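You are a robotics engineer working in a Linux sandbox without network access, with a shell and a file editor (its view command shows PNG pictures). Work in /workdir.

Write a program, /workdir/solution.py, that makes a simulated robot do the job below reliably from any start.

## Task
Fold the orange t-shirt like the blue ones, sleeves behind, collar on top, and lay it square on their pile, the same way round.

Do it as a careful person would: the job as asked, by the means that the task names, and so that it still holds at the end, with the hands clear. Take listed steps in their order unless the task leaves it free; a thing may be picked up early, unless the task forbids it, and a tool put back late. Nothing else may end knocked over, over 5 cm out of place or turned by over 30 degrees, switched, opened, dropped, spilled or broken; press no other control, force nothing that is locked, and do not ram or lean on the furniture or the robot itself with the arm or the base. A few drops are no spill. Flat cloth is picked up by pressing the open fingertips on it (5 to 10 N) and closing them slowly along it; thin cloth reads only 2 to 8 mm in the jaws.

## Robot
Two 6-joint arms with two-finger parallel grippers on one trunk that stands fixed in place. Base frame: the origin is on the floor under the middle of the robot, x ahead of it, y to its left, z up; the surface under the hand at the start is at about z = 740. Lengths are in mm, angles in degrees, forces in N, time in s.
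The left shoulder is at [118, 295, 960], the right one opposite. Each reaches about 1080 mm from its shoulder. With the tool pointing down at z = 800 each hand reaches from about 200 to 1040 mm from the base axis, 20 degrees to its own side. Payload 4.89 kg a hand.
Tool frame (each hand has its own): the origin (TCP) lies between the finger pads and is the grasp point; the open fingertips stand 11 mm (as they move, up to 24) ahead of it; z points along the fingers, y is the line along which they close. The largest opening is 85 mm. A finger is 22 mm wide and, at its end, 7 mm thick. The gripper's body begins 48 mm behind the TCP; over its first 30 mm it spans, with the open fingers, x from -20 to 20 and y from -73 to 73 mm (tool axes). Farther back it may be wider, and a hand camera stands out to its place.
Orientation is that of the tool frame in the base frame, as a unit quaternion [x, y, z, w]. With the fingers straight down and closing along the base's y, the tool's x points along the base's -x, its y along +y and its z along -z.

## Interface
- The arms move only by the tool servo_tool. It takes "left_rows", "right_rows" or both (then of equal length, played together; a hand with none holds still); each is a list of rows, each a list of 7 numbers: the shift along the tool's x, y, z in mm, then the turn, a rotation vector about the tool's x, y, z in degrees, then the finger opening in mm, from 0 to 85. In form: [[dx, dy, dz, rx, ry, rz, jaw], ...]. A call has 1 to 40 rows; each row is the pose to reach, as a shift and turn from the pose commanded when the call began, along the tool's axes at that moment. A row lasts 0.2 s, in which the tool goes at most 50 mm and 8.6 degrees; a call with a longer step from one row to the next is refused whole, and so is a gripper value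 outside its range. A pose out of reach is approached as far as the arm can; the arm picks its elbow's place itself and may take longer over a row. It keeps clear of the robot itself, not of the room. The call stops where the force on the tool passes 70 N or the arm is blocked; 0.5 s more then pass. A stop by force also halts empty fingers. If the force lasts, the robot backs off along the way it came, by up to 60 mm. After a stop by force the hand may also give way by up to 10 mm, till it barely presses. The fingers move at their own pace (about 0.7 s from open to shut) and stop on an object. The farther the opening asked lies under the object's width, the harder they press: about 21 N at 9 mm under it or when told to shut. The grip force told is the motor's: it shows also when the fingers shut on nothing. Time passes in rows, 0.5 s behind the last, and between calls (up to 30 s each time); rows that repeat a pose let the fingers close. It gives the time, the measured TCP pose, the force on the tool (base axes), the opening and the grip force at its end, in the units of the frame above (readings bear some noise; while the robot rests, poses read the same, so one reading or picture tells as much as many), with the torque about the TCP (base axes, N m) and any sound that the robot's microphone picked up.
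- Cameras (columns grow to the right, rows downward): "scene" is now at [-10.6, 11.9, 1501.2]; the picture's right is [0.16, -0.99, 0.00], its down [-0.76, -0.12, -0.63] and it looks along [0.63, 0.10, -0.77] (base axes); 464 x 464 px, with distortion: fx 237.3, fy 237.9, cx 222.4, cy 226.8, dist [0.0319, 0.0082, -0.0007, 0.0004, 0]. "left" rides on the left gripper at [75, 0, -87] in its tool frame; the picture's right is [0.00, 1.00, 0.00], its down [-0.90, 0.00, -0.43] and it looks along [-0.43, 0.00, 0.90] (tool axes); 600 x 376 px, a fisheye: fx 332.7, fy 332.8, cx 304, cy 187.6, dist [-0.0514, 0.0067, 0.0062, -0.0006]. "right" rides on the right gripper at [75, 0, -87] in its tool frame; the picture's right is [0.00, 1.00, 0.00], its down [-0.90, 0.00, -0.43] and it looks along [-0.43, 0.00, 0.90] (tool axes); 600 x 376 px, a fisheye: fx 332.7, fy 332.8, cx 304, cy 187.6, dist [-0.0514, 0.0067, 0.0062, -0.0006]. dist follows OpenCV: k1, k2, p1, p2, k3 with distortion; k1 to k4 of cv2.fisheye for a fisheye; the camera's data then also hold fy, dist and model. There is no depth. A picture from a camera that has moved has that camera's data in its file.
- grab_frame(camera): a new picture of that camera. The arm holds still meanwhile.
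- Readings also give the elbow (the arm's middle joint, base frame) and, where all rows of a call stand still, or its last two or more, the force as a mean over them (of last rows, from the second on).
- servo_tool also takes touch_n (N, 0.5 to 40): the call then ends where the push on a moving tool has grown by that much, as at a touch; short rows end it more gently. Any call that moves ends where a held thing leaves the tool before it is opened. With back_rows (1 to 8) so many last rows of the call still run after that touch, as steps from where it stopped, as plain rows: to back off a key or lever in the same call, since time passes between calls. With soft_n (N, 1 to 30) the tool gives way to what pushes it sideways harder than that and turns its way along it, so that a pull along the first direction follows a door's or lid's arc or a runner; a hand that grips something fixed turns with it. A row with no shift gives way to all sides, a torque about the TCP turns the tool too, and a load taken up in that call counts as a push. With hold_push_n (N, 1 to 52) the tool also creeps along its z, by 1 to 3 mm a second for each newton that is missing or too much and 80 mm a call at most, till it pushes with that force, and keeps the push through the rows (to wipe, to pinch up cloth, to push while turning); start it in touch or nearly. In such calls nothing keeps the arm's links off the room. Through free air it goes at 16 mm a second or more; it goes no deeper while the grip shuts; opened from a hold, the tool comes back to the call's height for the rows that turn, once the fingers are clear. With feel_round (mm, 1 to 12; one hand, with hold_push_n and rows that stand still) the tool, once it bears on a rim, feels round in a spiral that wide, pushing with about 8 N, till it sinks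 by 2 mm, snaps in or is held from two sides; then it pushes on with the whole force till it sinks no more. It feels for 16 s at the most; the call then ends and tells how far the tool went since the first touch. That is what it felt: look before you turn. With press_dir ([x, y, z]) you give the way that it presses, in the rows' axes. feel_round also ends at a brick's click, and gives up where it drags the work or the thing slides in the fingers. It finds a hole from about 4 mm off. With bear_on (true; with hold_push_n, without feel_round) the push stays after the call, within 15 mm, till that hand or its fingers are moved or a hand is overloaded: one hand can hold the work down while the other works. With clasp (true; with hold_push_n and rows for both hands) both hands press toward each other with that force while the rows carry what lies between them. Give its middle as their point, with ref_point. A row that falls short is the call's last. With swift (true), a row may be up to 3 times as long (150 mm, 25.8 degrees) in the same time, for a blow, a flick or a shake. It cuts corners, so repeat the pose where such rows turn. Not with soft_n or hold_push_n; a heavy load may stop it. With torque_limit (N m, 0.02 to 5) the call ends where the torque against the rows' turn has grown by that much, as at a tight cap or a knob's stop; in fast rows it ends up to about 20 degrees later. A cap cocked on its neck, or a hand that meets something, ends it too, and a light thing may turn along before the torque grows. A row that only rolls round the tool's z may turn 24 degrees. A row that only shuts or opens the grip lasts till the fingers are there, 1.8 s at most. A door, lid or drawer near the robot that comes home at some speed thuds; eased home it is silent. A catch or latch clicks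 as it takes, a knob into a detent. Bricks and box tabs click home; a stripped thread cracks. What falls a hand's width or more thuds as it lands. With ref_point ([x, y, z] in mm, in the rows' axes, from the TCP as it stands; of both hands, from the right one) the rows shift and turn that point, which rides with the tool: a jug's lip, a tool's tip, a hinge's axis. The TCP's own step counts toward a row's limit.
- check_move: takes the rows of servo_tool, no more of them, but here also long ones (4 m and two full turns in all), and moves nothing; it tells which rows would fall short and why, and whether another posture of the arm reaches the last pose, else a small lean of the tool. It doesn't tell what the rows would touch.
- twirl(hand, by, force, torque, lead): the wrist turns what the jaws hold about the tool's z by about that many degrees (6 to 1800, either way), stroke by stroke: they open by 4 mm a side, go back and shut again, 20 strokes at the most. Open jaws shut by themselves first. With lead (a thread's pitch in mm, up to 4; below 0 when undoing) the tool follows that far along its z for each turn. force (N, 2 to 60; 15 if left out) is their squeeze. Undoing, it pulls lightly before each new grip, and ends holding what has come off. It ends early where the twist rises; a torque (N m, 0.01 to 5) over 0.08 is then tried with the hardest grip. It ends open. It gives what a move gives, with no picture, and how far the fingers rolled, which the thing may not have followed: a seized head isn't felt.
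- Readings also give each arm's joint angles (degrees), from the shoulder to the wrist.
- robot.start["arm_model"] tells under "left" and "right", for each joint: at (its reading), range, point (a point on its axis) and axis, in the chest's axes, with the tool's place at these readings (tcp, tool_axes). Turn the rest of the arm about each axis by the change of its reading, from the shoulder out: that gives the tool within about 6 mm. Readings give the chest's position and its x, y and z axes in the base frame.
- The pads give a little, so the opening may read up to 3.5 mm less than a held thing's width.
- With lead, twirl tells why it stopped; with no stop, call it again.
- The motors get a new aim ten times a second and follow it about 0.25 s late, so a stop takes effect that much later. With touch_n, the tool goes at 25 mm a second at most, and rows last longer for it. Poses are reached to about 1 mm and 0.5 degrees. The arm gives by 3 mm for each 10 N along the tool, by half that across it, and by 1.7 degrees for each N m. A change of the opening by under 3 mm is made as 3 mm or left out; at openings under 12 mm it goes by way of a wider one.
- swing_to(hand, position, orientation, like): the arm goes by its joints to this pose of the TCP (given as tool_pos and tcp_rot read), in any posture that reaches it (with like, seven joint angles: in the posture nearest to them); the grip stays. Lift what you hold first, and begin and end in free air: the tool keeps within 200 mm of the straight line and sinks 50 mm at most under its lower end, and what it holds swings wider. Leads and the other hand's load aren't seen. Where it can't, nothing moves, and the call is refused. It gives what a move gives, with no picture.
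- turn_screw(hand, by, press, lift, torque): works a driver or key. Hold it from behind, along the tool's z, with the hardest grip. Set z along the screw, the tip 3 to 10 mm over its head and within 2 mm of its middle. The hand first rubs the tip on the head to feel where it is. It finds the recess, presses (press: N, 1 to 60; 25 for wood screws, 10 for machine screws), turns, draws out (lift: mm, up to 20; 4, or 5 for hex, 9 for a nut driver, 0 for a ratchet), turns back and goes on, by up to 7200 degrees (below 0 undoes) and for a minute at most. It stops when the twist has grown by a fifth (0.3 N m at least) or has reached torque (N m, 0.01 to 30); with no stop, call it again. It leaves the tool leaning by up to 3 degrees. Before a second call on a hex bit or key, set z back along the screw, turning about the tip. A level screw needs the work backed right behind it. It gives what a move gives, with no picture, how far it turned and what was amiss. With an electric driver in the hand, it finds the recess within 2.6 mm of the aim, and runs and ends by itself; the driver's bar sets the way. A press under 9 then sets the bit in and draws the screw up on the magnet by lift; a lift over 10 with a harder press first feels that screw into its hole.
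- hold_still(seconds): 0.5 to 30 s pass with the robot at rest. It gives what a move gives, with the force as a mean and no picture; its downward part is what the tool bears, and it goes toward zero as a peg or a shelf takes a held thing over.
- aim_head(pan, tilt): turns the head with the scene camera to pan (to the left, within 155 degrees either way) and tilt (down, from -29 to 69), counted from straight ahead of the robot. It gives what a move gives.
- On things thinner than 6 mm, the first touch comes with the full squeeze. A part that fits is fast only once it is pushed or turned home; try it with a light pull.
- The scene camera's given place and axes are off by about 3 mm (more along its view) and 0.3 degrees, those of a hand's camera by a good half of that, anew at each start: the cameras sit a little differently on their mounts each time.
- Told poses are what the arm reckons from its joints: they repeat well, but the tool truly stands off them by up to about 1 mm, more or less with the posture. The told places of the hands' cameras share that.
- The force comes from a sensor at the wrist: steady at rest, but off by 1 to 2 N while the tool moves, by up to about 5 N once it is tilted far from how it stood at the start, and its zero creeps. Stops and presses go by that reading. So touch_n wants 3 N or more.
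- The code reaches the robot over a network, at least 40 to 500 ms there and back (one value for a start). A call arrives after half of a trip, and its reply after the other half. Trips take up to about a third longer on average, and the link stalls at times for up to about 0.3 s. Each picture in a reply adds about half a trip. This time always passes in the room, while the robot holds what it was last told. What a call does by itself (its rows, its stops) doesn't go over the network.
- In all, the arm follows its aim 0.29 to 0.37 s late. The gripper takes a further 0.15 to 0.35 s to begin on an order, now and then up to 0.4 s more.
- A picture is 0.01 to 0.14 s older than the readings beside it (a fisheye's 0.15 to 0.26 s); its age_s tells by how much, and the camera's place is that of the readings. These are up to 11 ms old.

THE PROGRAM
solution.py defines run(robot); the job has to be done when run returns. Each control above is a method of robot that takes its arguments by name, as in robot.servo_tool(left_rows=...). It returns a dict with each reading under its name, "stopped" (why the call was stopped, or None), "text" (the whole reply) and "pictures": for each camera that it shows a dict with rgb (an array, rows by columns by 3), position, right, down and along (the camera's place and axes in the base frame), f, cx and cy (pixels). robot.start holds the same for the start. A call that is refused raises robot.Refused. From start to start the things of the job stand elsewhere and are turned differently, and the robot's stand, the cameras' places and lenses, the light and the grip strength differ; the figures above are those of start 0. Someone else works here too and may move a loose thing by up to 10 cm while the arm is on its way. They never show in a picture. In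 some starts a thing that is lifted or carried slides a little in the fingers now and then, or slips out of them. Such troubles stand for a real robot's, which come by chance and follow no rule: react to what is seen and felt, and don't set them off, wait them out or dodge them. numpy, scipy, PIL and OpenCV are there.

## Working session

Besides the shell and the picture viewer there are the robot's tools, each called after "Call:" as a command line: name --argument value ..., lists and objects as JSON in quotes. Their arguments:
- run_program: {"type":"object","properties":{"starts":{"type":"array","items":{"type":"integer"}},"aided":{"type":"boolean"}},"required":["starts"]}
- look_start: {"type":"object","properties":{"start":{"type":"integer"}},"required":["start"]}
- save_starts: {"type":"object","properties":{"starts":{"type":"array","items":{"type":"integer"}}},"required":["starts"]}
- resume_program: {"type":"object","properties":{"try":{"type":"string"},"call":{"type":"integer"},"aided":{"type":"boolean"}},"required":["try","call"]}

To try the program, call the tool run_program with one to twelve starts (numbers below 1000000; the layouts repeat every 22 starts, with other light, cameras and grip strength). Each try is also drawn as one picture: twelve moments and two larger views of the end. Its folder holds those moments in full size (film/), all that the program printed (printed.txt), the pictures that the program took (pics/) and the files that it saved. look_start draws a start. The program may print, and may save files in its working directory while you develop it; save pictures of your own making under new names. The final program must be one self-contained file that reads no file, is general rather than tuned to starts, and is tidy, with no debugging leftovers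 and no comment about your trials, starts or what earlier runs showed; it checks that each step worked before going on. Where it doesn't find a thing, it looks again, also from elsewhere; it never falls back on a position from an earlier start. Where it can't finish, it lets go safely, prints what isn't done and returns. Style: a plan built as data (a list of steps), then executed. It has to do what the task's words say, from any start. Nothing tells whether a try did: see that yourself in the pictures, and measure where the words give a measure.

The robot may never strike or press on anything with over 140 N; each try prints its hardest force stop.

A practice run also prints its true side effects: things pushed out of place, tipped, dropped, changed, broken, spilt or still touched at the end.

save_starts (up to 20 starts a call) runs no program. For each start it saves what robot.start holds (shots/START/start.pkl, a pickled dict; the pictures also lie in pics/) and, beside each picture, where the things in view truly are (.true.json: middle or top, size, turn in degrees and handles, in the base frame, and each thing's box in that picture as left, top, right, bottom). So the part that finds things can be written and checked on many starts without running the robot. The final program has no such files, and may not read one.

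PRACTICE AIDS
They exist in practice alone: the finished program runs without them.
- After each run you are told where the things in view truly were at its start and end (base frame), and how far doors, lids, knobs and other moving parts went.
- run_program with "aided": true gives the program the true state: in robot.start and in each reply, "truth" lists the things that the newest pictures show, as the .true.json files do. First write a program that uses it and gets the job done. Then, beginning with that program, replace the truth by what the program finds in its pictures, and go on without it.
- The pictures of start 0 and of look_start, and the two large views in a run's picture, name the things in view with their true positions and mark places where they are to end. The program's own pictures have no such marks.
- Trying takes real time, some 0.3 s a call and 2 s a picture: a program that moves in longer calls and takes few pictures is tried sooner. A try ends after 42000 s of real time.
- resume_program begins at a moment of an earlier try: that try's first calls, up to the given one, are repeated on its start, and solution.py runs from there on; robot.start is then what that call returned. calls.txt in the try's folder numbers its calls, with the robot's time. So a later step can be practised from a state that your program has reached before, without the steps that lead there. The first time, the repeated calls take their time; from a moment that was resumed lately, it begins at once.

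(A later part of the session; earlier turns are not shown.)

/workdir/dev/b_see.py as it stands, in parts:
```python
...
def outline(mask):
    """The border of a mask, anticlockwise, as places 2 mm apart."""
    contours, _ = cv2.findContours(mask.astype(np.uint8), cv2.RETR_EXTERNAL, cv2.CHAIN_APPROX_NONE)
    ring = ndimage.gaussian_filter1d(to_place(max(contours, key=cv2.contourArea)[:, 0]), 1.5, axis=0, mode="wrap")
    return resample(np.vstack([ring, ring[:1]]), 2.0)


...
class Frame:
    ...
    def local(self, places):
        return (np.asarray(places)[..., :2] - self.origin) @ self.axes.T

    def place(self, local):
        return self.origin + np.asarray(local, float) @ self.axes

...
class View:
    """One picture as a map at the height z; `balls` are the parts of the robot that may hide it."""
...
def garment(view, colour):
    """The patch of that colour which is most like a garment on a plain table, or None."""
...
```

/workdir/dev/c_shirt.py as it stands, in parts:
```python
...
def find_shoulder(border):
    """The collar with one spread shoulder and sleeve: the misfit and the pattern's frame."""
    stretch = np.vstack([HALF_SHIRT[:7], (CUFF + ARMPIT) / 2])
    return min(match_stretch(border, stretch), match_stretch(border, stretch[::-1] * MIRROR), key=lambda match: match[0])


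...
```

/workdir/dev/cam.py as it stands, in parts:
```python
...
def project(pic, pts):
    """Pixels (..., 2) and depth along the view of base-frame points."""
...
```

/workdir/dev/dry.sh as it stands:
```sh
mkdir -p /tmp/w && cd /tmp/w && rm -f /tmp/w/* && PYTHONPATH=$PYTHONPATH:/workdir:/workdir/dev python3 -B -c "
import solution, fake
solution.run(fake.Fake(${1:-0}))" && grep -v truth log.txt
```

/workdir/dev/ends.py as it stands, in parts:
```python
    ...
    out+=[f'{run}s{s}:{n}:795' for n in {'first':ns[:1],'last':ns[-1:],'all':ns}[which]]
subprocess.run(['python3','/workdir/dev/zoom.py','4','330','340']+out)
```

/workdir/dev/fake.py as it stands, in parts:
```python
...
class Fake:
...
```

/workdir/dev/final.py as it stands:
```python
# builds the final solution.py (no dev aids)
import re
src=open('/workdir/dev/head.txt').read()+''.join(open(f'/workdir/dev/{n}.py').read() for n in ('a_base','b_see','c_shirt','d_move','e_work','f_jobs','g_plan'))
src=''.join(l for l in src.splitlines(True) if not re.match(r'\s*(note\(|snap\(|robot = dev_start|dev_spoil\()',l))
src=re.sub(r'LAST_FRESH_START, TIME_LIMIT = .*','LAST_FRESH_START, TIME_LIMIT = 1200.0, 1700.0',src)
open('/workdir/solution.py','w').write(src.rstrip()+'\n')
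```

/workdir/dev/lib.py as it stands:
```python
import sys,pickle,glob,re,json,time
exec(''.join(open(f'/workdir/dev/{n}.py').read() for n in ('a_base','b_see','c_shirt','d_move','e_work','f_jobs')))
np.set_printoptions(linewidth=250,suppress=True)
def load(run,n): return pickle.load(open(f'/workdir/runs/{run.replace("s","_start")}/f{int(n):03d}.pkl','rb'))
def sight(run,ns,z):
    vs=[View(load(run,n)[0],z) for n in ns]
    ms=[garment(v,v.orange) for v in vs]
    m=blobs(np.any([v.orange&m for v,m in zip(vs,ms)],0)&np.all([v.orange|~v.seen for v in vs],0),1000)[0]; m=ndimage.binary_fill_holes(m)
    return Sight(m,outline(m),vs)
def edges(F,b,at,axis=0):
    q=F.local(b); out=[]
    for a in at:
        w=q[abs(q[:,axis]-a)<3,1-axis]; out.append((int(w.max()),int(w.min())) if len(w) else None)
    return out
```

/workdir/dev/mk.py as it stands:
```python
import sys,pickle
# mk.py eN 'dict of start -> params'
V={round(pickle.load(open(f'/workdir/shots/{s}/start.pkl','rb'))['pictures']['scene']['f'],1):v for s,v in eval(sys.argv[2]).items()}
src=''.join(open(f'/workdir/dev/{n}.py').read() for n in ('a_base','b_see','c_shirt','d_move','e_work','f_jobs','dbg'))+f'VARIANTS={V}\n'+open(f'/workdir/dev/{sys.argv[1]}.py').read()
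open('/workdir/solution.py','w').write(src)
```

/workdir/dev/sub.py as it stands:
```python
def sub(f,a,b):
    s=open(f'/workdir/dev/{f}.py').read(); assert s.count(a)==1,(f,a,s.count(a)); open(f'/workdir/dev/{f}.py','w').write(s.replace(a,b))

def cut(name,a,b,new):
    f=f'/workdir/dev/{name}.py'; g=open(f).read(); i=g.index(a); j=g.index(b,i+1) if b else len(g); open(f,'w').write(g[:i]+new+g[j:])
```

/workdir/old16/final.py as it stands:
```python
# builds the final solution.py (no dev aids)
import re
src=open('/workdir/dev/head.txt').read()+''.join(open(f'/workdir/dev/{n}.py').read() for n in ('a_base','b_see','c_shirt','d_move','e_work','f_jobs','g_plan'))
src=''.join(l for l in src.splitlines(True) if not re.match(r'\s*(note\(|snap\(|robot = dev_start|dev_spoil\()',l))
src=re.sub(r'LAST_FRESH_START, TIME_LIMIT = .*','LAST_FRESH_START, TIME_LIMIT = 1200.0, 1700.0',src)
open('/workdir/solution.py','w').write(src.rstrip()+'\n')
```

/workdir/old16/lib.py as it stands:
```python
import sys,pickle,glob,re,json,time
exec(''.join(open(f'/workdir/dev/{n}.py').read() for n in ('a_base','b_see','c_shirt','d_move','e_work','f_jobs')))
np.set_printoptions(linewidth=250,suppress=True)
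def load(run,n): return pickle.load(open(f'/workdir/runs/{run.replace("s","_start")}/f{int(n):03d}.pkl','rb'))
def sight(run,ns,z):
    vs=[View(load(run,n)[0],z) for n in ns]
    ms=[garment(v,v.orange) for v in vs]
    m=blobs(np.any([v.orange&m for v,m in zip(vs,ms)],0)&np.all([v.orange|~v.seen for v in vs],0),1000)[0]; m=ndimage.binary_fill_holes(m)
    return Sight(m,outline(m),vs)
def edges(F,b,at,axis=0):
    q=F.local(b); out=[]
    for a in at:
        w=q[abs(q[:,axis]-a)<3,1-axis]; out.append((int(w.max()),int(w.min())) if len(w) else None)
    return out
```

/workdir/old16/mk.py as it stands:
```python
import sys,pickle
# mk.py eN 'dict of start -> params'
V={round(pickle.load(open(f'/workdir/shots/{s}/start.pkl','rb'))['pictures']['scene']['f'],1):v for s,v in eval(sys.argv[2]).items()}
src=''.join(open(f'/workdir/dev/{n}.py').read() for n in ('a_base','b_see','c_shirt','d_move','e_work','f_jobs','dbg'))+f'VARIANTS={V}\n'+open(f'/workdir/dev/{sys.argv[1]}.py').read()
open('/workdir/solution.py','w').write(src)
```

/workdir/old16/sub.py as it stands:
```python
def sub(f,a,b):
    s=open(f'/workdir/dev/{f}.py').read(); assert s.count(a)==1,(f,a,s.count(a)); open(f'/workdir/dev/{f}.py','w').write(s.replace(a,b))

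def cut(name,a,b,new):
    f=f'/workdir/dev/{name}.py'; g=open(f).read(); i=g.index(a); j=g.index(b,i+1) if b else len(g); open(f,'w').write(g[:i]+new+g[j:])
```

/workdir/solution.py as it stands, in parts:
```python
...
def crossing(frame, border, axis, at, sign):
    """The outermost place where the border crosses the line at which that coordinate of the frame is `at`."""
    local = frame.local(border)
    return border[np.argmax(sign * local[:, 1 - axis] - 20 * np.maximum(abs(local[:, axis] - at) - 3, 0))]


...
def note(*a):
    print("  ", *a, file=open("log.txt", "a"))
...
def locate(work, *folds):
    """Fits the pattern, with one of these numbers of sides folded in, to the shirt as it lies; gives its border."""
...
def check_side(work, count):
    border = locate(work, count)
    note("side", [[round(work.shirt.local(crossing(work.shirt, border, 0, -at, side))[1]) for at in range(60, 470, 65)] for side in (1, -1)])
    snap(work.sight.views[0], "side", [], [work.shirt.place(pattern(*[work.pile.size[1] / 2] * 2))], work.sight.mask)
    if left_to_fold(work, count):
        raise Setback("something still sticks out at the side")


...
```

View /workdir/pics/a.png

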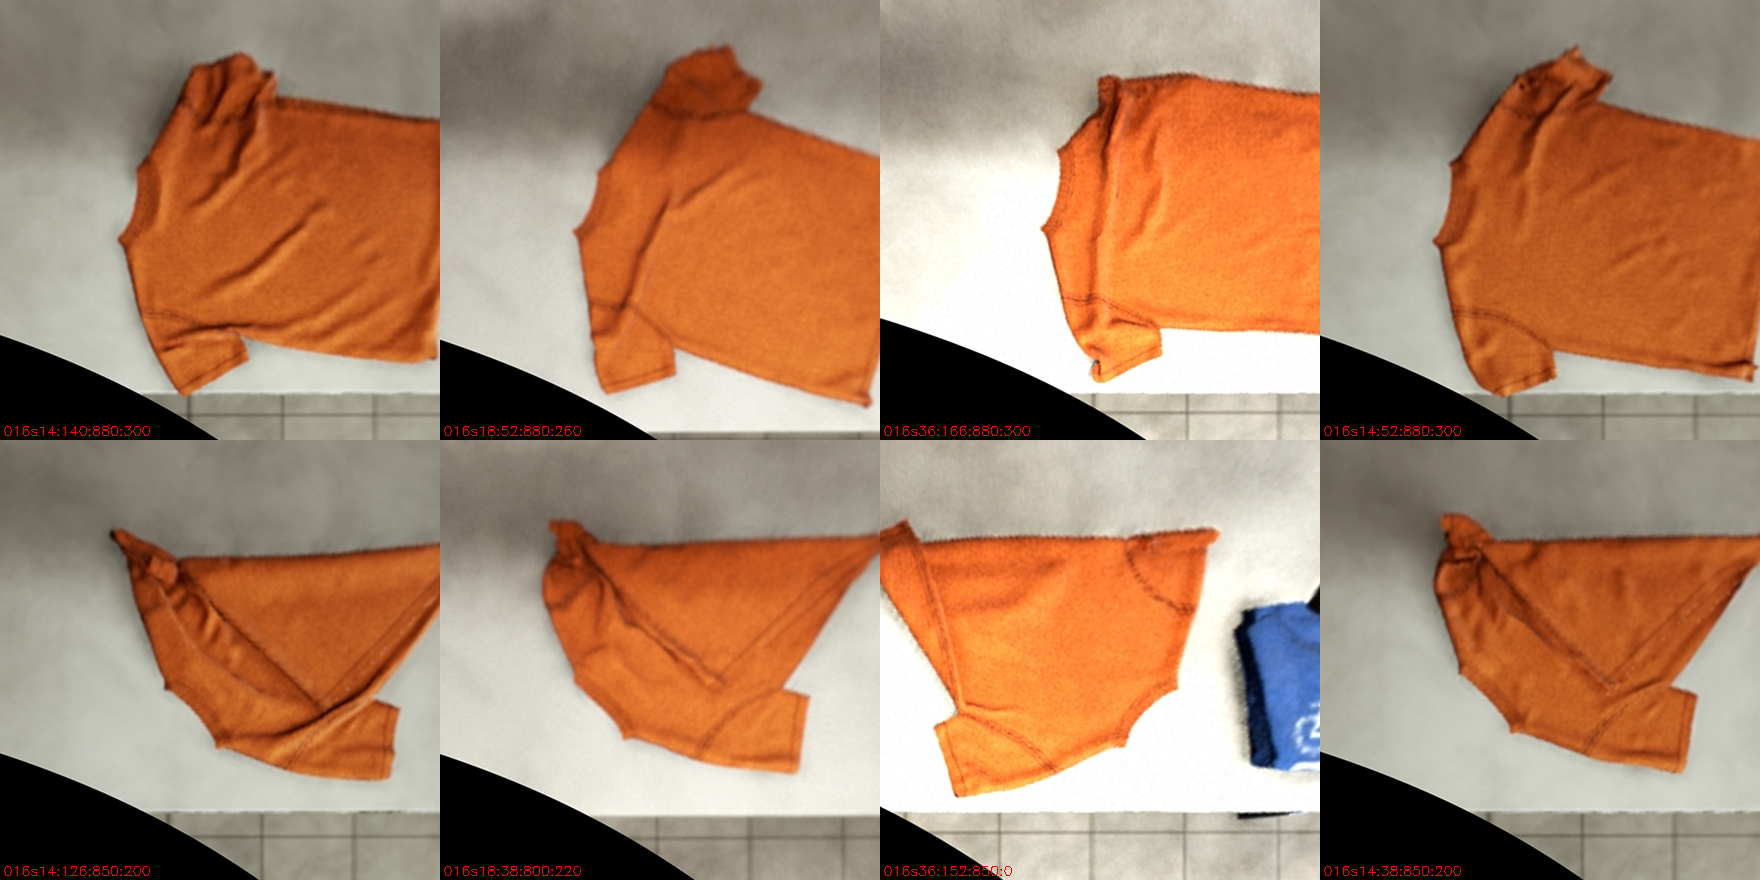

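```bash
cd /workdir; for f in runs/01[3456]_start*/log.txt; do grep -E '^ *flat' $f | awk -v f=$f '{gsub(/[\[\]\.]/," "); m=0; for(i=2;i<=5;i++) if($i>m)m=$i; printf "%s ", m} END{if(NR)printf "<%s | ", substr(f,6,length(f)-13)}'; done
```

```text
6 <013_start0 | 16 <013_start10 | 9 <013_start12 | 11 9 <013_start15 | 9 17 <013_start16 | 9 9 <013_start19 | 10 <013_start2 | 10 10 <013_start21 | 6 <013_start27 | 10 <013_start32 | 7 <013_start7 | 5 <014_start44 | 10 <014_start45 | 15 <014_start46 | 31 9 <014_start47 | 12 <014_start48 | 8 <014_start49 | 8 <014_start50 | 13 <014_start51 | 38 8 <014_start52 | 22 <014_start54 | 16 27 147 <014_start58 | 12 <014_start63 | 11 <015_start102 | 10 <015_start120 | 13 <015_start53 | 6 <015_start55 | 9 <015_start56 | 6 <015_start57 | 9 <015_start61 | 10 <015_start62 | 10 17 <015_start64 | 45 11 <015_start76 | 28 108 105 <015_start80 | 9 <015_start98 | 14 20 <016_start10 | 13 15 28 25 <016_start14 | 9 <016_start15 | 7 <016_start16 | 32 14 13 16 <016_start18 | 8 <016_start20 | 10 <016_start21 | 11 10 <016_start24 | 7 8 <016_start3 | 13 7 18 <016_start32 | 14 99 31 14 <016_start36 | 10 9 <016_start8 | 
```

```bash
cd /workdir; python3 - <<'E'
import re,subprocess,glob
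a=[]
for run in '014s47 014s52 014s54 014s58 015s76 015s80 016s10 016s32'.split():
    L=open(f'runs/{run.replace("s","_start")}/log.txt').read().split('\n'); n=0
    for l in L:
        k=re.match(r'#(\d+) pic left',l)
        if k: n=k[1]
        k=re.match(r' *flat \[(.*?)\]',l)
        if k and 17<max(map(float,k[1].split()))<60: a.append(f'{run}:{n}:745'); print(run,n,l)
subprocess.run(['python3','dev/zoom.py','4','400','680']+a)
E
```

```text
014s47 52    flat [11. 31.  3.  9.] [1. 1. 1. 2. 1. 4. 0. 1.]
014s52 52    flat [12. 38.  6. 15.] [7. 1. 3. 5. 1. 6. 2. 2.]
014s54 170    flat [14. 22.  3. 10.] [4. 2. 2. 1. 2. 3. 2. 1.]
014s58 86    flat [13. 27.  5.  7.] [1. 3. 1. 7. 1. 1. 4. 3.]
015s76 69    flat [27. 45. 12. 24.] [9. 3. 9. 5. 0. 6. 2. 3.]
015s80 52    flat [13. 28.  6. 11.] [ 1.  3.  4.  6.  2. 10.  6.  2.]
016s10 87    flat [17. 16. 20.  7.] [2. 0. 2. 9. 3. 4. 8. 6.]
016s32 235    flat [12. 18.  1.  5.] [ 4.  1. 25.  1. 18.  2.  1.  0.]
```

View /workdir/pics/a.png

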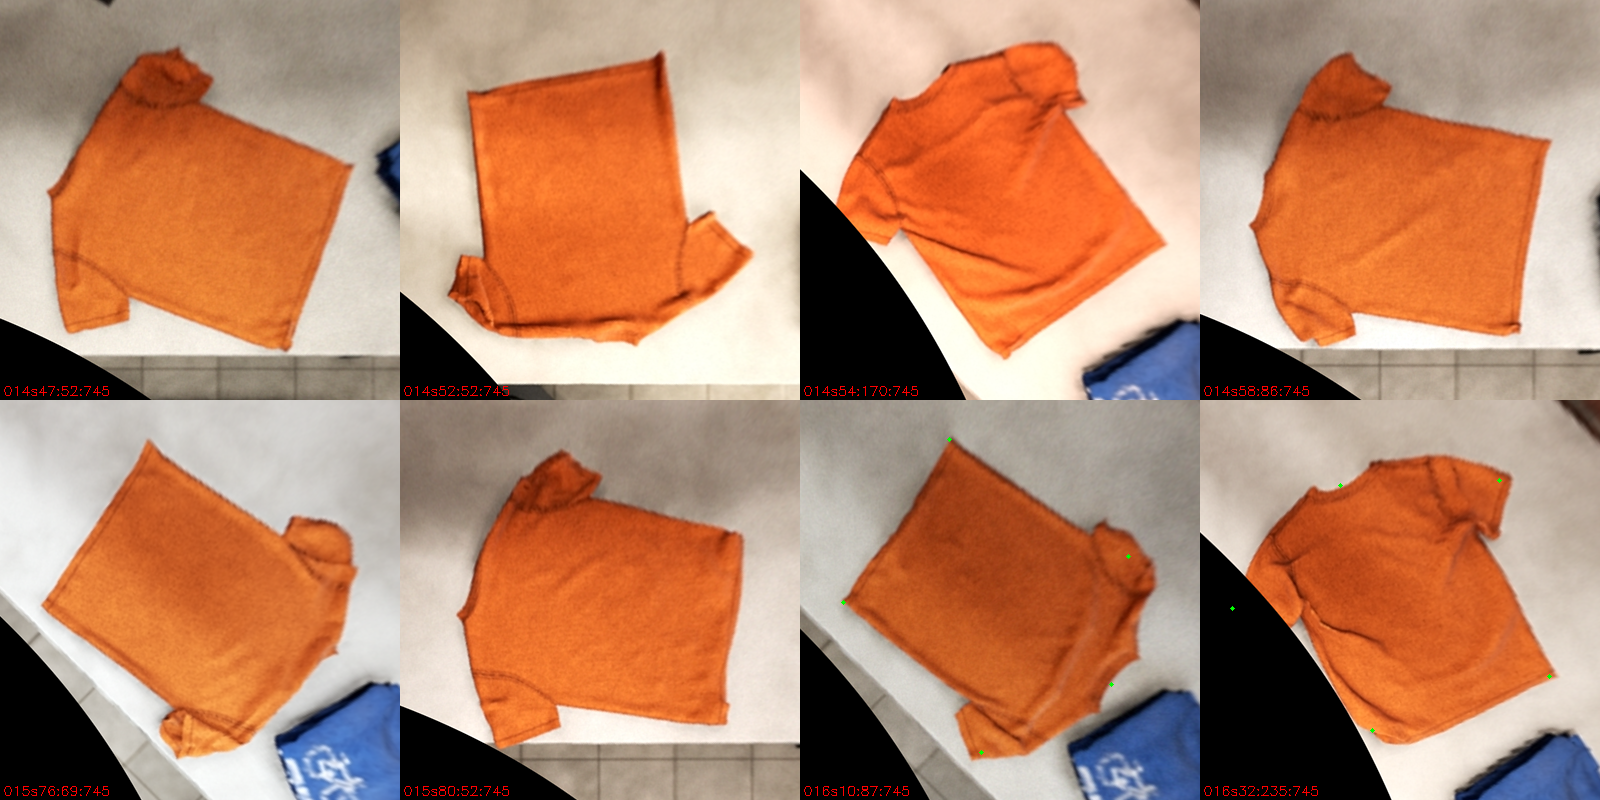

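```bash
cd /workdir; grep -n SHOULDER_SPOT old13/f_jobs.py old14/f_jobs.py old15/f_jobs.py old12/f_jobs.py | grep ' = '; cat > /tmp/t.py <<'E'
exec(open('/workdir/dev/lib.py').read())
import os
C=[]
for d in sorted(glob.glob('/workdir/runs/01[3456]_start*')):
    run=os.path.basename(d).replace('_start','s'); L=[l for l in open(d+'/log.txt').read().split('\n') if 'truth' not in l]
    st=None
    for i,l in enumerate(L):
        k=re.match(r'#(\d+) pic left',l)
        if k: n=int(k[1])
        if l.strip().startswith('bed') and st is None: st=[n,None]
        k=re.match(r'#\d+ .* l(\[.*?\]) F\S+ w(\S+) r(\[.*?\]) F\S+ w(\S+)',l)
        if k and st and st[1] is None and float(k[2])<9: st[1]=(eval(k[1]),eval(k[3]),float(k[2]),float(k[4]))
        k=re.match(r' *flat \[(.*?)\]',l)
        if k and st:
            m=list(map(float,k[1].split()))
            if max(m)<60: C.append((abs(m[1]-m[0]),run,*st,m))
        if k or 'SETBACK' in l: st=None
C.sort(key=lambda c:-c[0]); ims=[]
print(len(C))
for c in C[:8]+C[12::3][:16]:
    _,run,n,(a,b,wa,wb),m=c; p=load(run,n)[0]; a,b=np.array(a[:2],float),np.array(b[:2],float)
    v=View(p,744); mk=garment(v,v.orange); F=find_shoulder(outline(mk))[1]
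    g=F.place(np.stack(np.meshgrid(np.linspace(40,-200,160),np.linspace(270,-270,360),indexing='ij'),-1))
    im=cv2.remap(p['rgb'],project(p,np.dstack([g,np.full(g.shape[:2],745.)])),None,cv2.INTER_CUBIC); im=cv2.resize(im,None,fx=1.25,fy=1.25)
    for q in (a,b): x,y=F.local(q); cv2.circle(im,(int((270-y)/1.2),int((40-x)/1.2)),3,(0,0,255),-1)
    cv2.putText(im,f'{run} {m[0]:.0f} {m[1]:.0f} w{wa} {wb} gap {np.linalg.norm(a-b):.0f}',(4,14),0,.5,(0,0,160),1); ims.append(im)
while len(ims)%4: ims.append(ims[0]*0)
cv2.imwrite('/workdir/pics/a.png',np.vstack([np.hstack(ims[i:i+4]) for i in range(0,len(ims),4)])[:,:,::-1])
E
python3 /tmp/t.py
```

```text
old14/f_jobs.py:4:SHOULDER_SPOTS = (172.0, 160.0, 148.0)
old15/f_jobs.py:4:SHOULDER_SPOTS = (172.0, 160.0, 148.0)
70
```

View /workdir/pics/a.png

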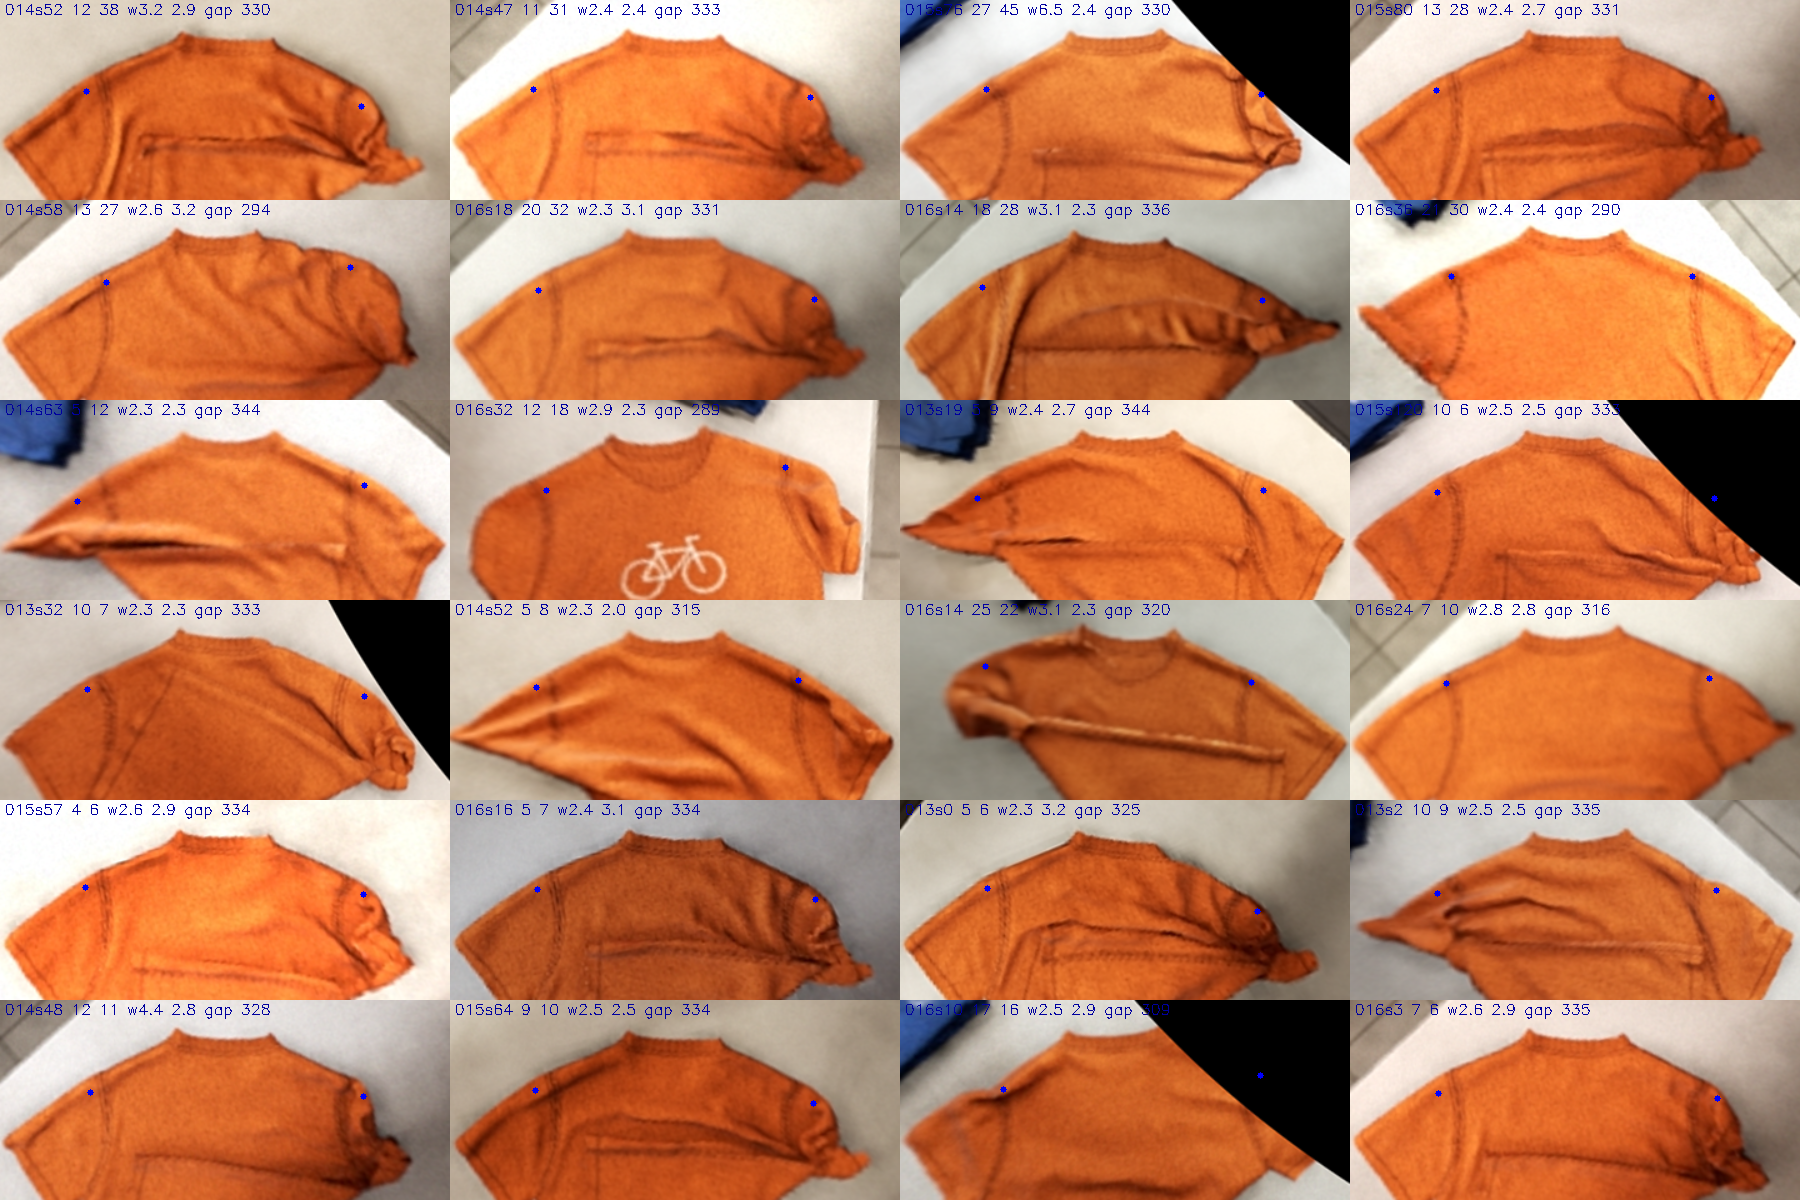

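```bash
cd /workdir; python3 dev/mk.py g_plan "{}"; cat dev/dryall.sh; time bash dev/dryall.sh 2 10 14 0; python3 dev/final.py; wc solution.py; cat > /tmp/lint.py <<'E'
import ast,re,builtins,symtable
src=open('/workdir/solution.py').read(); T=ast.parse(src)
names=[n.id for n in ast.walk(T) if isinstance(n,ast.Name) and isinstance(n.ctx,ast.Load)]+[n.attr for n in ast.walk(T) if isinstance(n,ast.Attribute) and isinstance(n.ctx,ast.Load)]
top=symtable.symtable(src,'s','exec'); G={s.get_name() for s in top.get_symbols() if s.is_assigned() or s.is_imported() or s.is_namespace()}
print('unused globals',[g for g in G if g not in names])
print('unused defs',[n.name for n in ast.walk(T) if isinstance(n,ast.FunctionDef) and n.name not in names])
print('unused attrs',{n.attr for n in ast.walk(T) if isinstance(n,ast.Attribute) and isinstance(n.ctx,ast.Store) and n.attr not in names})
def walk(t):
    for c in t.get_children():
        for s in c.get_symbols():
            if s.is_global() and s.get_name() not in G and not hasattr(builtins,s.get_name()): print('undefined',c.get_name(),s.get_name())
        walk(c)
walk(top)
for f in ast.walk(T):
    if isinstance(f,ast.FunctionDef):
        L={n.id for n in ast.walk(f) if isinstance(n,ast.Name) and isinstance(n.ctx,ast.Load)}
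        S={n.id for n in ast.walk(f) if isinstance(n,ast.Name) and isinstance(n.ctx,ast.Store)}|{a.arg for a in f.args.args}
        u=S-L-{'_','self'}
        if u: print('unused local',f.name,u)
print('longest',sorted(map(len,src.split('\n')))[-12:])
E
python3 /tmp/lint.py; ls runs/015_start53 runs/015_start53/pics | head -30
```

```text
one() { mkdir -p /tmp/w$1 && cd /tmp/w$1 && rm -f * && { PYTHONPATH=$PYTHONPATH:/workdir:/workdir/dev OMP_NUM_THREADS=1 OPENBLAS_NUM_THREADS=1 python3 -B -c "
import solution, fake
solution.run(fake.Fake($1))" 2>&1 >/dev/null | tail -3; cat log.txt; } | awk -v s=$1 '/cost/{o=o" "int($2)} /Error|SETBACK|File/{if($0!=p&&k++<2)o=o" "substr($0,1,90);p=$0} / bed /{if($(NF-1)!=b){b=$(NF-1);bed=$0};n++} /t=/{l=$1" "$2" "$3} END{print "== "s":"bed" n="n" |"o" | "l}'; rm -f /tmp/w$1/*.pkl; }
export -f one; printf '%s\n' "$@" | xargs -P2 -I{} bash -c 'one {}'
== 10:   bed [ 667. -483.] -125 73.9 351.1 False n=25 | 14 169 49 22 | #122 100s t=127.7
== 2:   bed [884. 331.] 70 22.9 98.1 False n=4 | 3 4 23 23 | #123 138s t=128.5
== 14:   bed [909. 444.] 80 78.2 213.9 False n=14 | 9 41 30 27 | #106 75s t=111.0
== 0:   bed [592. 441.] 100 8.4 73.5 False n=2 | 5 4 47 17 | #106 89s t=108.0
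 1613  9716 79057 solution.py
unused globals ['UPPER_SLEEVE', 'SHOULDER', 'NECK']
unused defs []
unused attrs set()
unused local check_side {'border'}
longest [142, 142, 143, 143, 144, 145, 145, 149, 155, 157, 159, 176]
runs/015_start53:
calls.txt
f004.pkl
f007.pkl
f010.pkl
f013.pkl
f014.pkl
f017.pkl
f024.pkl
f027.pkl
f039.pkl
f040.pkl
f043.pkl
f044.pkl
f056.pkl
f057.pkl
f060.pkl
f061.pkl
f070.pkl
f071.pkl
f074.pkl
f075.pkl
f083.pkl
f084.pkl
f087.pkl
f088.pkl
f096.pkl
f097.pkl
f100.pkl
f101.pkl
real	3m51.350s
user	6m23.007s
sys	0m18.516s
```

```bash
cd /workdir; python3 - <<'E'
exec(open('/workdir/dev/sub.py').read())
sub('g_plan','''    border = locate(work, count)
    note("side", [[round(work.shirt.local(crossing(work.shirt, border, 0''','''    locate(work, count)
    note("side", [[round(work.shirt.local(crossing(work.shirt, work.sight.border, 0''')
E
python3 dev/final.py; python3 /tmp/lint.py; ls runs/015_start53/pics | head -8; ls runs/015_start53/pics | wc -l; ls runs/015_start53 | grep -v pkl; ls runs/015_start53/film; head -c 900 runs/015_start53/calls.txt; awk 'length>135{print FILENAME": "FNR": "length}' solution.py | wc -l; df -h /workdir | tail -1
```

```text
unused globals ['NECK', 'UPPER_SLEEVE', 'SHOULDER']
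unused defs []
unused attrs set()
longest [142, 142, 143, 143, 144, 145, 145, 149, 155, 157, 159, 176]
000_left.json
000_left.png
000_right.json
000_right.png
000_scene.json
000_scene.png
005_scene.json
005_scene.png
78
calls.txt
film
film.png
log.txt
pics
printed.txt
s001_open.png
s002_open.png
s003_flat.png
s004_side.png
s005_side.png
s006_half.png
s007_end.png
s008_end.png
solution.py
00_0s.png
01_11s.png
02_25s.png
03_49s.png
04_71s.png
05_94s.png
06_107s.png
07_156s.png
08_208s.png
09_255s.png
10_285s.png
11_325s.png
1 2.8 s servo_tool
2 4.1 s aim_head
3 5.4 s hold_still
4 5.6 s grab_frame
5 10.0 s servo_tool
6 11.3 s hold_still
7 11.6 s grab_frame
8 13.3 s servo_tool
9 14.5 s hold_still
10 14.8 s grab_frame
11 19.0 s servo_tool
12 20.2 s hold_still
13 20.5 s grab_frame
14 21.1 s grab_frame
15 23.8 s servo_tool
16 25.1 s hold_still
17 25.3 s grab_frame
18 27.4 s servo_tool
19 30.4 s servo_tool
20 33.9 s servo_tool
21 39.0 s servo_tool
22 41.2 s servo_tool
23 42.5 s hold_still
24 42.8 s grab_frame
25 49.3 s servo_tool
26 50.6 s hold_still
27 50.8 s grab_frame
28 53.0 s servo_tool
29 59.1 s servo_tool
30 62.5 s servo_tool
31 63.7 s servo_tool
32 65.0 s servo_tool
33 66.1 s servo_tool
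34 69.5 s servo_tool
35 71.4 s servo_tool
36 73.4 s servo_tool
37 75.5 s servo_tool
38 76.8 s hold_still
39 77.0 s grab_frame
40 77.6 s grab_frame
41 83.7 s servo_tool
42 85.0 s hold_still
43 85.2 s grab_frame
44 85.9 s gr17
/dev/vda        252G  4.7G   77G   6% /
```

```bash
cd /workdir; mkdir -p /tmp/w && cd /tmp/w && time PYTHONPATH=$PYTHONPATH:/workdir:/workdir/dev python3 -B -c "
import solution, fake
f=fake.Fake(5); solution.run(f); print('ended', f.r['t'])"; cd /workdir; grep -n -E 'note\(|snap\(|dev_|open\(|truth' solution.py
```

```text
ended 106.00000000000001
1336:def check_open(work):
real	3m49.294s
user	3m36.002s
sys	0m13.427s
```

```bash
cd /tmp/w && time PYTHONPATH=$PYTHONPATH:/workdir:/workdir/dev python3 -B -c "
import solution, fake, cProfile, pstats
f=fake.Fake(5); cProfile.run('solution.run(f)','/tmp/p'); pstats.Stats('/tmp/p').sort_stats('cumtime').print_stats(22)" | cut -c1-130 | tail -26
```

```text
   ncalls  tottime  percall  cumtime  percall filename:lineno(function)
        1    0.000    0.000  245.801  245.801 {built-in method builtins.exec}
        1    0.000    0.000  245.801  245.801 <string>:1(<module>)
        1    0.002    0.002  245.801  245.801 /workdir/solution.py:1594(run)
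189186/144055    0.138    0.000  214.809    0.001 {built-in method builtins.min}
      125    0.879    0.007  207.136    1.657 /workdir/solution.py:749(plan_pinches)
       61    0.001    0.000  207.084    3.395 /workdir/solution.py:763(plan)
      183    0.129    0.001  207.079    1.132 /workdir/solution.py:765(<genexpr>)
        1    0.001    0.001  189.296  189.296 /workdir/solution.py:1405(lay_flat)
        8    0.005    0.001  183.112   22.889 /workdir/solution.py:1389(folding_cost)
      135    2.899    0.021  180.057    1.334 /workdir/solution.py:697(choose)
     6459   12.207    0.002  117.987    0.018 /workdir/solution.py:636(room_for)
       21    0.000    0.000   88.592    4.219 /workdir/solution.py:1380(plan_side)
     6525   24.038    0.004   76.841    0.012 /workdir/solution.py:104(solve)
        9    0.000    0.000   69.090    7.677 /workdir/solution.py:1375(plan_carry)
       23    0.000    0.000   69.090    3.004 {built-in method builtins.next}
       14    0.000    0.000   69.090    4.935 /workdir/solution.py:1377(<genexpr>)
       26    0.001    0.000   69.090    2.657 /workdir/solution.py:1376(<genexpr>)
   718342   38.139    0.000   48.780    0.000 /workdir/solution.py:596(least_gaps)
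  4413359   46.903    0.000   46.903    0.000 {method 'reduce' of 'numpy.ufunc' objects}
   275433   24.796    0.000   29.591    0.000 /workdir/solution.py:83(turn_of)
      656    0.522    0.001   26.690    0.041 /workdir/solution.py:651(leaning)
        2    0.000    0.000   26.177   13.089 /workdir/solution.py:1465(fold_side)


real	4m6.833s
user	3m51.793s
sys	0m14.590s
```

```bash
cd /workdir; grep -v truth runs/014_start49/log.txt | sed -n '/^#36/,/^#41/p' | cut -c1-100; grep cost runs/014_start49/log.txt | cut -c1-200; python3 dev/mk.py g_plan "{}"; bash dev/dry.sh 5 | grep -E 'bed|cost|SETB' | cut -c1-200
```

```text
#36 877s t=65.1 n=5 l[420,131,1264] F[-0.5,-0.7,-0.7] w85.0 r[420,-125,1263] F[-0.6,0.5,-1.0] w85.0 
#38 pic left
#39 pic right
   shoulder 2.1 0.0 [ 1.  1. 20. 16.]
   shoulder 2.1 0.0 [ 1.  1. 20. 16.]
   bed [413. 376.] 110 13.8 inf False
   bed [286.  57.] 170 27.7 138.9 False
   bed [374. 334.] 120 13.7 138.9 False
   bed [240. 137.] 150 26.2 138.9 False
   bed [454. 339.] 100 10.5 138.9 False
   bed [237.  86.] 160 18.5 132.2 False
   bed [469. 387.] 100 13.1 132.2 False
#40 1089s t=98.1 n=5 l[730,249,872] F[0.1,-0.8,0.3] w33.5 r[487,24,872] F[-0.1,-0.1,-0.2] w34.3 
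#42 pic left
   unmoved 0 0
#43 pic right
   unmoved 0 0
#44 1099s t=101.1 n=4 l[732,247,765] F[-0.5,-0.3,5.8] w33.5 r[487,25,765] F[-0.8,-0.7,5.3] w34.7 
#45 1121s t=103.0 n=2 l[733,247,766] F[-0.3,-1.4,6.9] w2.3 r[487,25,766] F[0.9,-0.1,10.0] w2.3 
#46 1178s t=107.5 n=14 l[784,76,1224] F[-1.2,-4.1,-3.9] w2.3 r[675,-267,1233] F[-1.1,1.6,-1.1] w2.3 
#47 1228s t=111.2 n=15 l[371,223,773] F[-0.3,-1.7,0.2] w2.3 r[251,-108,772] F[0.9,1.0,0.9] w2.3 
#48 1251s t=113.8 n=1 l[371,225,773] F[0.1,-0.8,0.5] w34.3 r[250,-106,774] F[-0.2,0.1,0.7] w34.3 
#49 1258s t=115.7 n=5 l[372,224,899] F[0.0,-0.4,-0.6] w34.3 r[250,-106,899] F[0.2,0.1,-0.6] w34.3 
#50 1260s t=117.5 n=5 l[241,133,1263] F[-0.6,-0.5,-0.7] w85.0 r[241,-122,1263] F[-0.4,0.6,-1.2] w84.
#52 pic left
#53 pic right
   flat [7. 8. 6. 3.] [1. 3. 1. 4. 3. 1. 6. 8.]
   cost 2.7 [('l', [-21.0, -0.0, 0.0], [-21.0, -15.0, -37.0]), ('r', [-21.0, -0.0, 0.0], [-21.0, -15
#54 1281s t=131.5 n=6 l[263,-198,875] F[-0.2,-1.0,0.4] w30.0 r[622,-247,874] F[-0.1,0.2,-0.1] w30.4 
#56 pic left
   unmoved 0 0
#57 pic right
   unmoved 0 0
#58 1290s t=134.5 n=4 l[264,-198,766] F[-0.2,0.1,5.2] w30.0 r[623,-246,766] F[0.2,-0.2,6.0] w30.4 
#59 1312s t=136.2 n=2 l[265,-198,766] F[0.6,0.9,8.3] w2.0 r[624,-245,766] F[0.2,2.6,8.9] w2.3 
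#60 1364s t=140.2 n=16 l[376,92,772] F[-0.5,-2.4,-0.2] w2.0 r[688,-78,772] F[0.3,1.3,1.9] w2.3 
#61 1382s t=141.8 n=1 l[376,91,772] F[-0.3,-3.2,1.6] w24.2 r[688,-78,772] F[0.5,0.8,3.0] w24.2 
#62 1390s t=143.7 n=5 l[386,120,886] F[-0.3,-2.1,-1.4] w24.2 r[698,-51,887] F[0.6,1.4,1.6] w24.6 
#63 1392s t=146.7 n=6 l[244,128,1263] F[-0.2,-0.5,0.0] w85.0 r[243,-128,1263] F[-0.5,0.2,-0.6] w85.0
#65 pic left
#66 pic right
   side [[97, 96, 95, 94, 90, 87, 82], [-185, -250, -220, -173, -170, -169, -165]]
   cost 1.7 [('l', [-21.0, 0.0, -0.0], [-21.0, 15.0, 37.0]), ('r', [-21.0, 0.0, -0.0], [-21.0, 15.0,
#67 1401s t=152.7 n=6 l[455,259,872] F[-0.3,-0.5,0.2] w30.0 r[733,64,874] F[-0.3,0.2,-0.2] w30.4 
#69 pic left
   unmoved 0 0
#70 pic right
   unmoved 0 0
#71 1411s t=155.7 n=4 l[456,259,766] F[-1.7,-0.3,9.2] w30.4 r[734,64,766] F[0.3,0.3,3.2] w30.4 
#72 1433s t=157.5 n=2 l[456,258,767] F[-0.8,-2.1,8.4] w2.3 r[734,64,766] F[-0.6,-1.0,7.5] w2.3 
#73 1494s t=162.2 n=15 l[352,-9,772] F[-0.1,-1.1,-1.0] w2.3 r[674,-87,773] F[0.5,-0.4,-1.0] w2.3 
#74 1519s t=163.8 n=1 l[352,-9,773] F[0.3,-0.6,0.4] w24.6 r[673,-87,773] F[1.3,0.2,0.9] w24.6 
#75 1535s t=165.5 n=5 l[340,-35,887] F[-0.2,-1.2,-1.4] w24.6 r[662,-115,886] F[0.5,-0.1,-2.8] w24.6 
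#76 1537s t=167.7 n=6 l[246,121,1263] F[-0.1,-0.4,-0.7] w85.0 r[244,-136,1261] F[-0.3,0.2,-1.3] w85.
#78 pic left
#79 pic right
   side [[101, 100, 98, 96, 93, 91, 88], [-100, -101, -100, -98, -94, -89, -85]]
   cost 27.7 [('l', [-111.0, -0.0, -0.0], [-111.0, 12.0, -4.0]), ('r', [69.0, -0.0, -0.0], [69.0, 12
#80 1544s t=173.8 n=6 l[719,-24,871] F[-0.5,-0.5,0.5] w36.3 r[665,-156,871] F[-0.3,0.8,-0.2] w35.9 
#82 pic left
   unmoved 0 0
#83 pic right
   unmoved 0 0
#84 1555s t=177.0 n=4 l[719,-26,766] F[0.0,0.6,8.9] w36.7 r[667,-155,766] F[-1.5,0.0,11.2] w36.7 
#85 1579s t=178.7 n=2 l[720,-26,768] F[-2.4,0.6,9.3] w3.1 r[666,-154,768] F[-2.1,1.3,9.2] w2.3 
#86 1647s t=183.4 n=20 l[284,140,788] F[0.4,-0.4,0.3] w3.1 r[238,10,786] F[-0.9,0.4,-0.3] w2.3 
#87 1670s t=185.1 n=1 l[286,140,787] F[-0.2,-0.5,0.1] w35.9 r[238,10,786] F[-0.9,0.4,-0.2] w36.3 
#88 1696s t=186.8 n=5 l[276,144,911] F[-0.5,-0.2,-0.8] w35.9 r[228,13,912] F[-0.7,0.4,-0.4] w36.3 
#89 1701s t=188.9 n=6 l[387,1,1132] F[-0.1,-0.7,0.3] w85.0 r[322,-580,1163] F[-0.5,0.0,-0.9] w85.0 
#91 pic left
   packet [240. 205.] 0.3
#92 1704s t=192.0 n=4 l[360,339,1164] F[-0.3,-0.9,0.1] w85.0 r[414,-352,1132] F[0.5,-0.3,0.2] w85.0 
#94 pic right
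   cost 74.3 [('l', [-111.0, -5.0, -14.0], [-77.0, 20.0, -36.0], [-77.0, 27.0, -35.0]), ('r', [-111.
#95 1714s t=198.3 n=6 l[485,57,872] F[0.3,-1.0,0.3] w49.5 r[442,-57,872] F[-0.1,-0.4,-0.5] w49.9 
#97 pic left
   unmoved 0 0
#98 pic right
   unmoved 0 0
#99 1732s t=201.4 n=4 l[485,57,768] F[-3.4,0.9,16.1] w51.5 r[442,-55,768] F[-3.1,2.0,15.9] w51.9 
#100 1780s t=203.3 n=2 l[485,56,772] F[-4.8,0.3,17.2] w8.2 r[442,-55,772] F[-1.7,2.1,14.0] w7.0 
#101 1869s t=207.3 n=16 l[460,-258,1054] F[0.8,-7.7,-2.2] w5.9 r[496,-404,1051] F[-0.3,5.1,-1.7] w5.
#103 pic left
#104 pic right
#105 pic scene
   follow [1. 7.] 0.7
#106 1979s t=212.1 n=11 l[245,-308,817] F[3.9,-5.3,4.4] w6.2 r[279,-455,812] F[5.6,5.2,10.3] w6.2 
#107 2089s t=214.6 n=1 l[246,-309,818] F[-1.0,-1.9,-1.6] w33.9 r[280,-454,813] F[1.4,-0.8,-1.1] w33.
#108 2131s t=216.4 n=5 l[225,-283,925] F[-0.7,-1.7,-2.2] w33.9 r[274,-491,918] F[1.1,-1.5,-1.6] w33.
#109 2133s t=218.7 n=7 l[360,341,1162] F[0.1,-0.9,0.1] w85.0 r[414,-351,1132] F[0.5,-0.1,0.1] w85.0 
#111 pic right
   follow [-0. -0.] -0.2
   END size [ 11. -11.] ends [[2.0, -5.0], [-9.0, 4.0]] turn 1.6 out 6 fill 0.95 print -11 -10
   follow [-0. -0.] -0.2
   END size [ 11. -11.] ends [[2.0, -5.0], [-9.0, 4.0]] turn 1.6 out 6 fill 0.95 print -11 -10
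   cost 2.7 [('l', [-21.0, -0.0, 0.0], [-21.0, -15.0, -37.0]), ('r', [-21.0, -0.0, 0.0], [-21.0, -15.0, -37.0])]
   cost 1.7 [('l', [-21.0, 0.0, -0.0], [-21.0, 15.0, 37.0]), ('r', [-21.0, 0.0, -0.0], [-21.0, 15.0, 37.0])]
   cost 27.7 [('l', [-111.0, -0.0, -0.0], [-111.0, 12.0, -4.0]), ('r', [69.0, -0.0, -0.0], [69.0, 12.0, -4.0])]
   cost 74.3 [('l', [-111.0, -5.0, -14.0], [-77.0, 20.0, -36.0], [-77.0, 27.0, -35.0]), ('r', [-111.0, 5.0, 14.0], [-77.0, -6.0, 45.0], [-77.0, 7.0, 48.0])]
   bed [409. 368.] 110 12.7 inf False
   bed [297.  61.] 170 28.3 143.9 False
   bed [370. 326.] 120 14.3 143.9 False
   bed [251. 129.] 150 14.3 127.9 False
   bed [450. 331.] 100 11.4 127.9 False
   bed [248.  79.] 160 19.9 127.9 False
   bed [465. 379.] 100 11.1 127.9 False
   cost 2.7 [('l', [-29.0, -0.0, 0.0], [-29.0, -20.0, -35.0]), ('r', [-29.0, -0.0, 0.0], [-29.0, -20.0, -35.0])]
   cost 2.3 [('l', [-30.0, 0.0, -0.0], [-30.0, 20.0, 34.0]), ('r', [-30.0, 0.0, -0.0], [-30.0, 20.0, 34.0])]
   cost 27.6 [('l', [-120.0, -0.0, -0.0], [-120.0, 11.0, -6.0]), ('r', [60.0, -0.0, -0.0], [60.0, 11.0, -6.0])]
   cost 80.4 [('l', [-120.0, -7.0, -13.0], [-75.0, 20.0, -35.0], [-75.0, 27.0, -34.0]), ('r', [-120.0, 7.0, 13.0], [-75.0, -7.0, 45.0], [-75.0, 5.0, 48.0])]
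```

```bash
cd /workdir; python3 dev/final.py; python3 /tmp/lint.py; tail -30 solution.py | head -8
```

```text
unused globals ['UPPER_SLEEVE', 'SHOULDER', 'NECK']
unused defs []
unused attrs set()
longest [142, 142, 143, 143, 144, 145, 145, 149, 155, 157, 159, 176]
    Step("fold one side and its sleeve in", partial(fold_side, count=1), partial(check_side, count=1), 3, AFRESH),
    Step("fold the other side and its sleeve in", partial(fold_side, count=2), partial(check_side, count=2), 3, AFRESH),
    Step("fold the shirt in half", fold_in_half, check_packet, 3, AFRESH),
    Step("have the pile within reach of both hands", draw_pile_near, check_reach, 4),
    Step("lay the shirt square on the pile, collar on top", lay_on_pile, check_on_pile, 3, AFRESH),
    Step("leave the pile where it stood", put_pile_back, check_pile_back, 4, AFRESH),
]
LAST_FRESH_START, TIME_LIMIT = 1200.0, 1700.0
```

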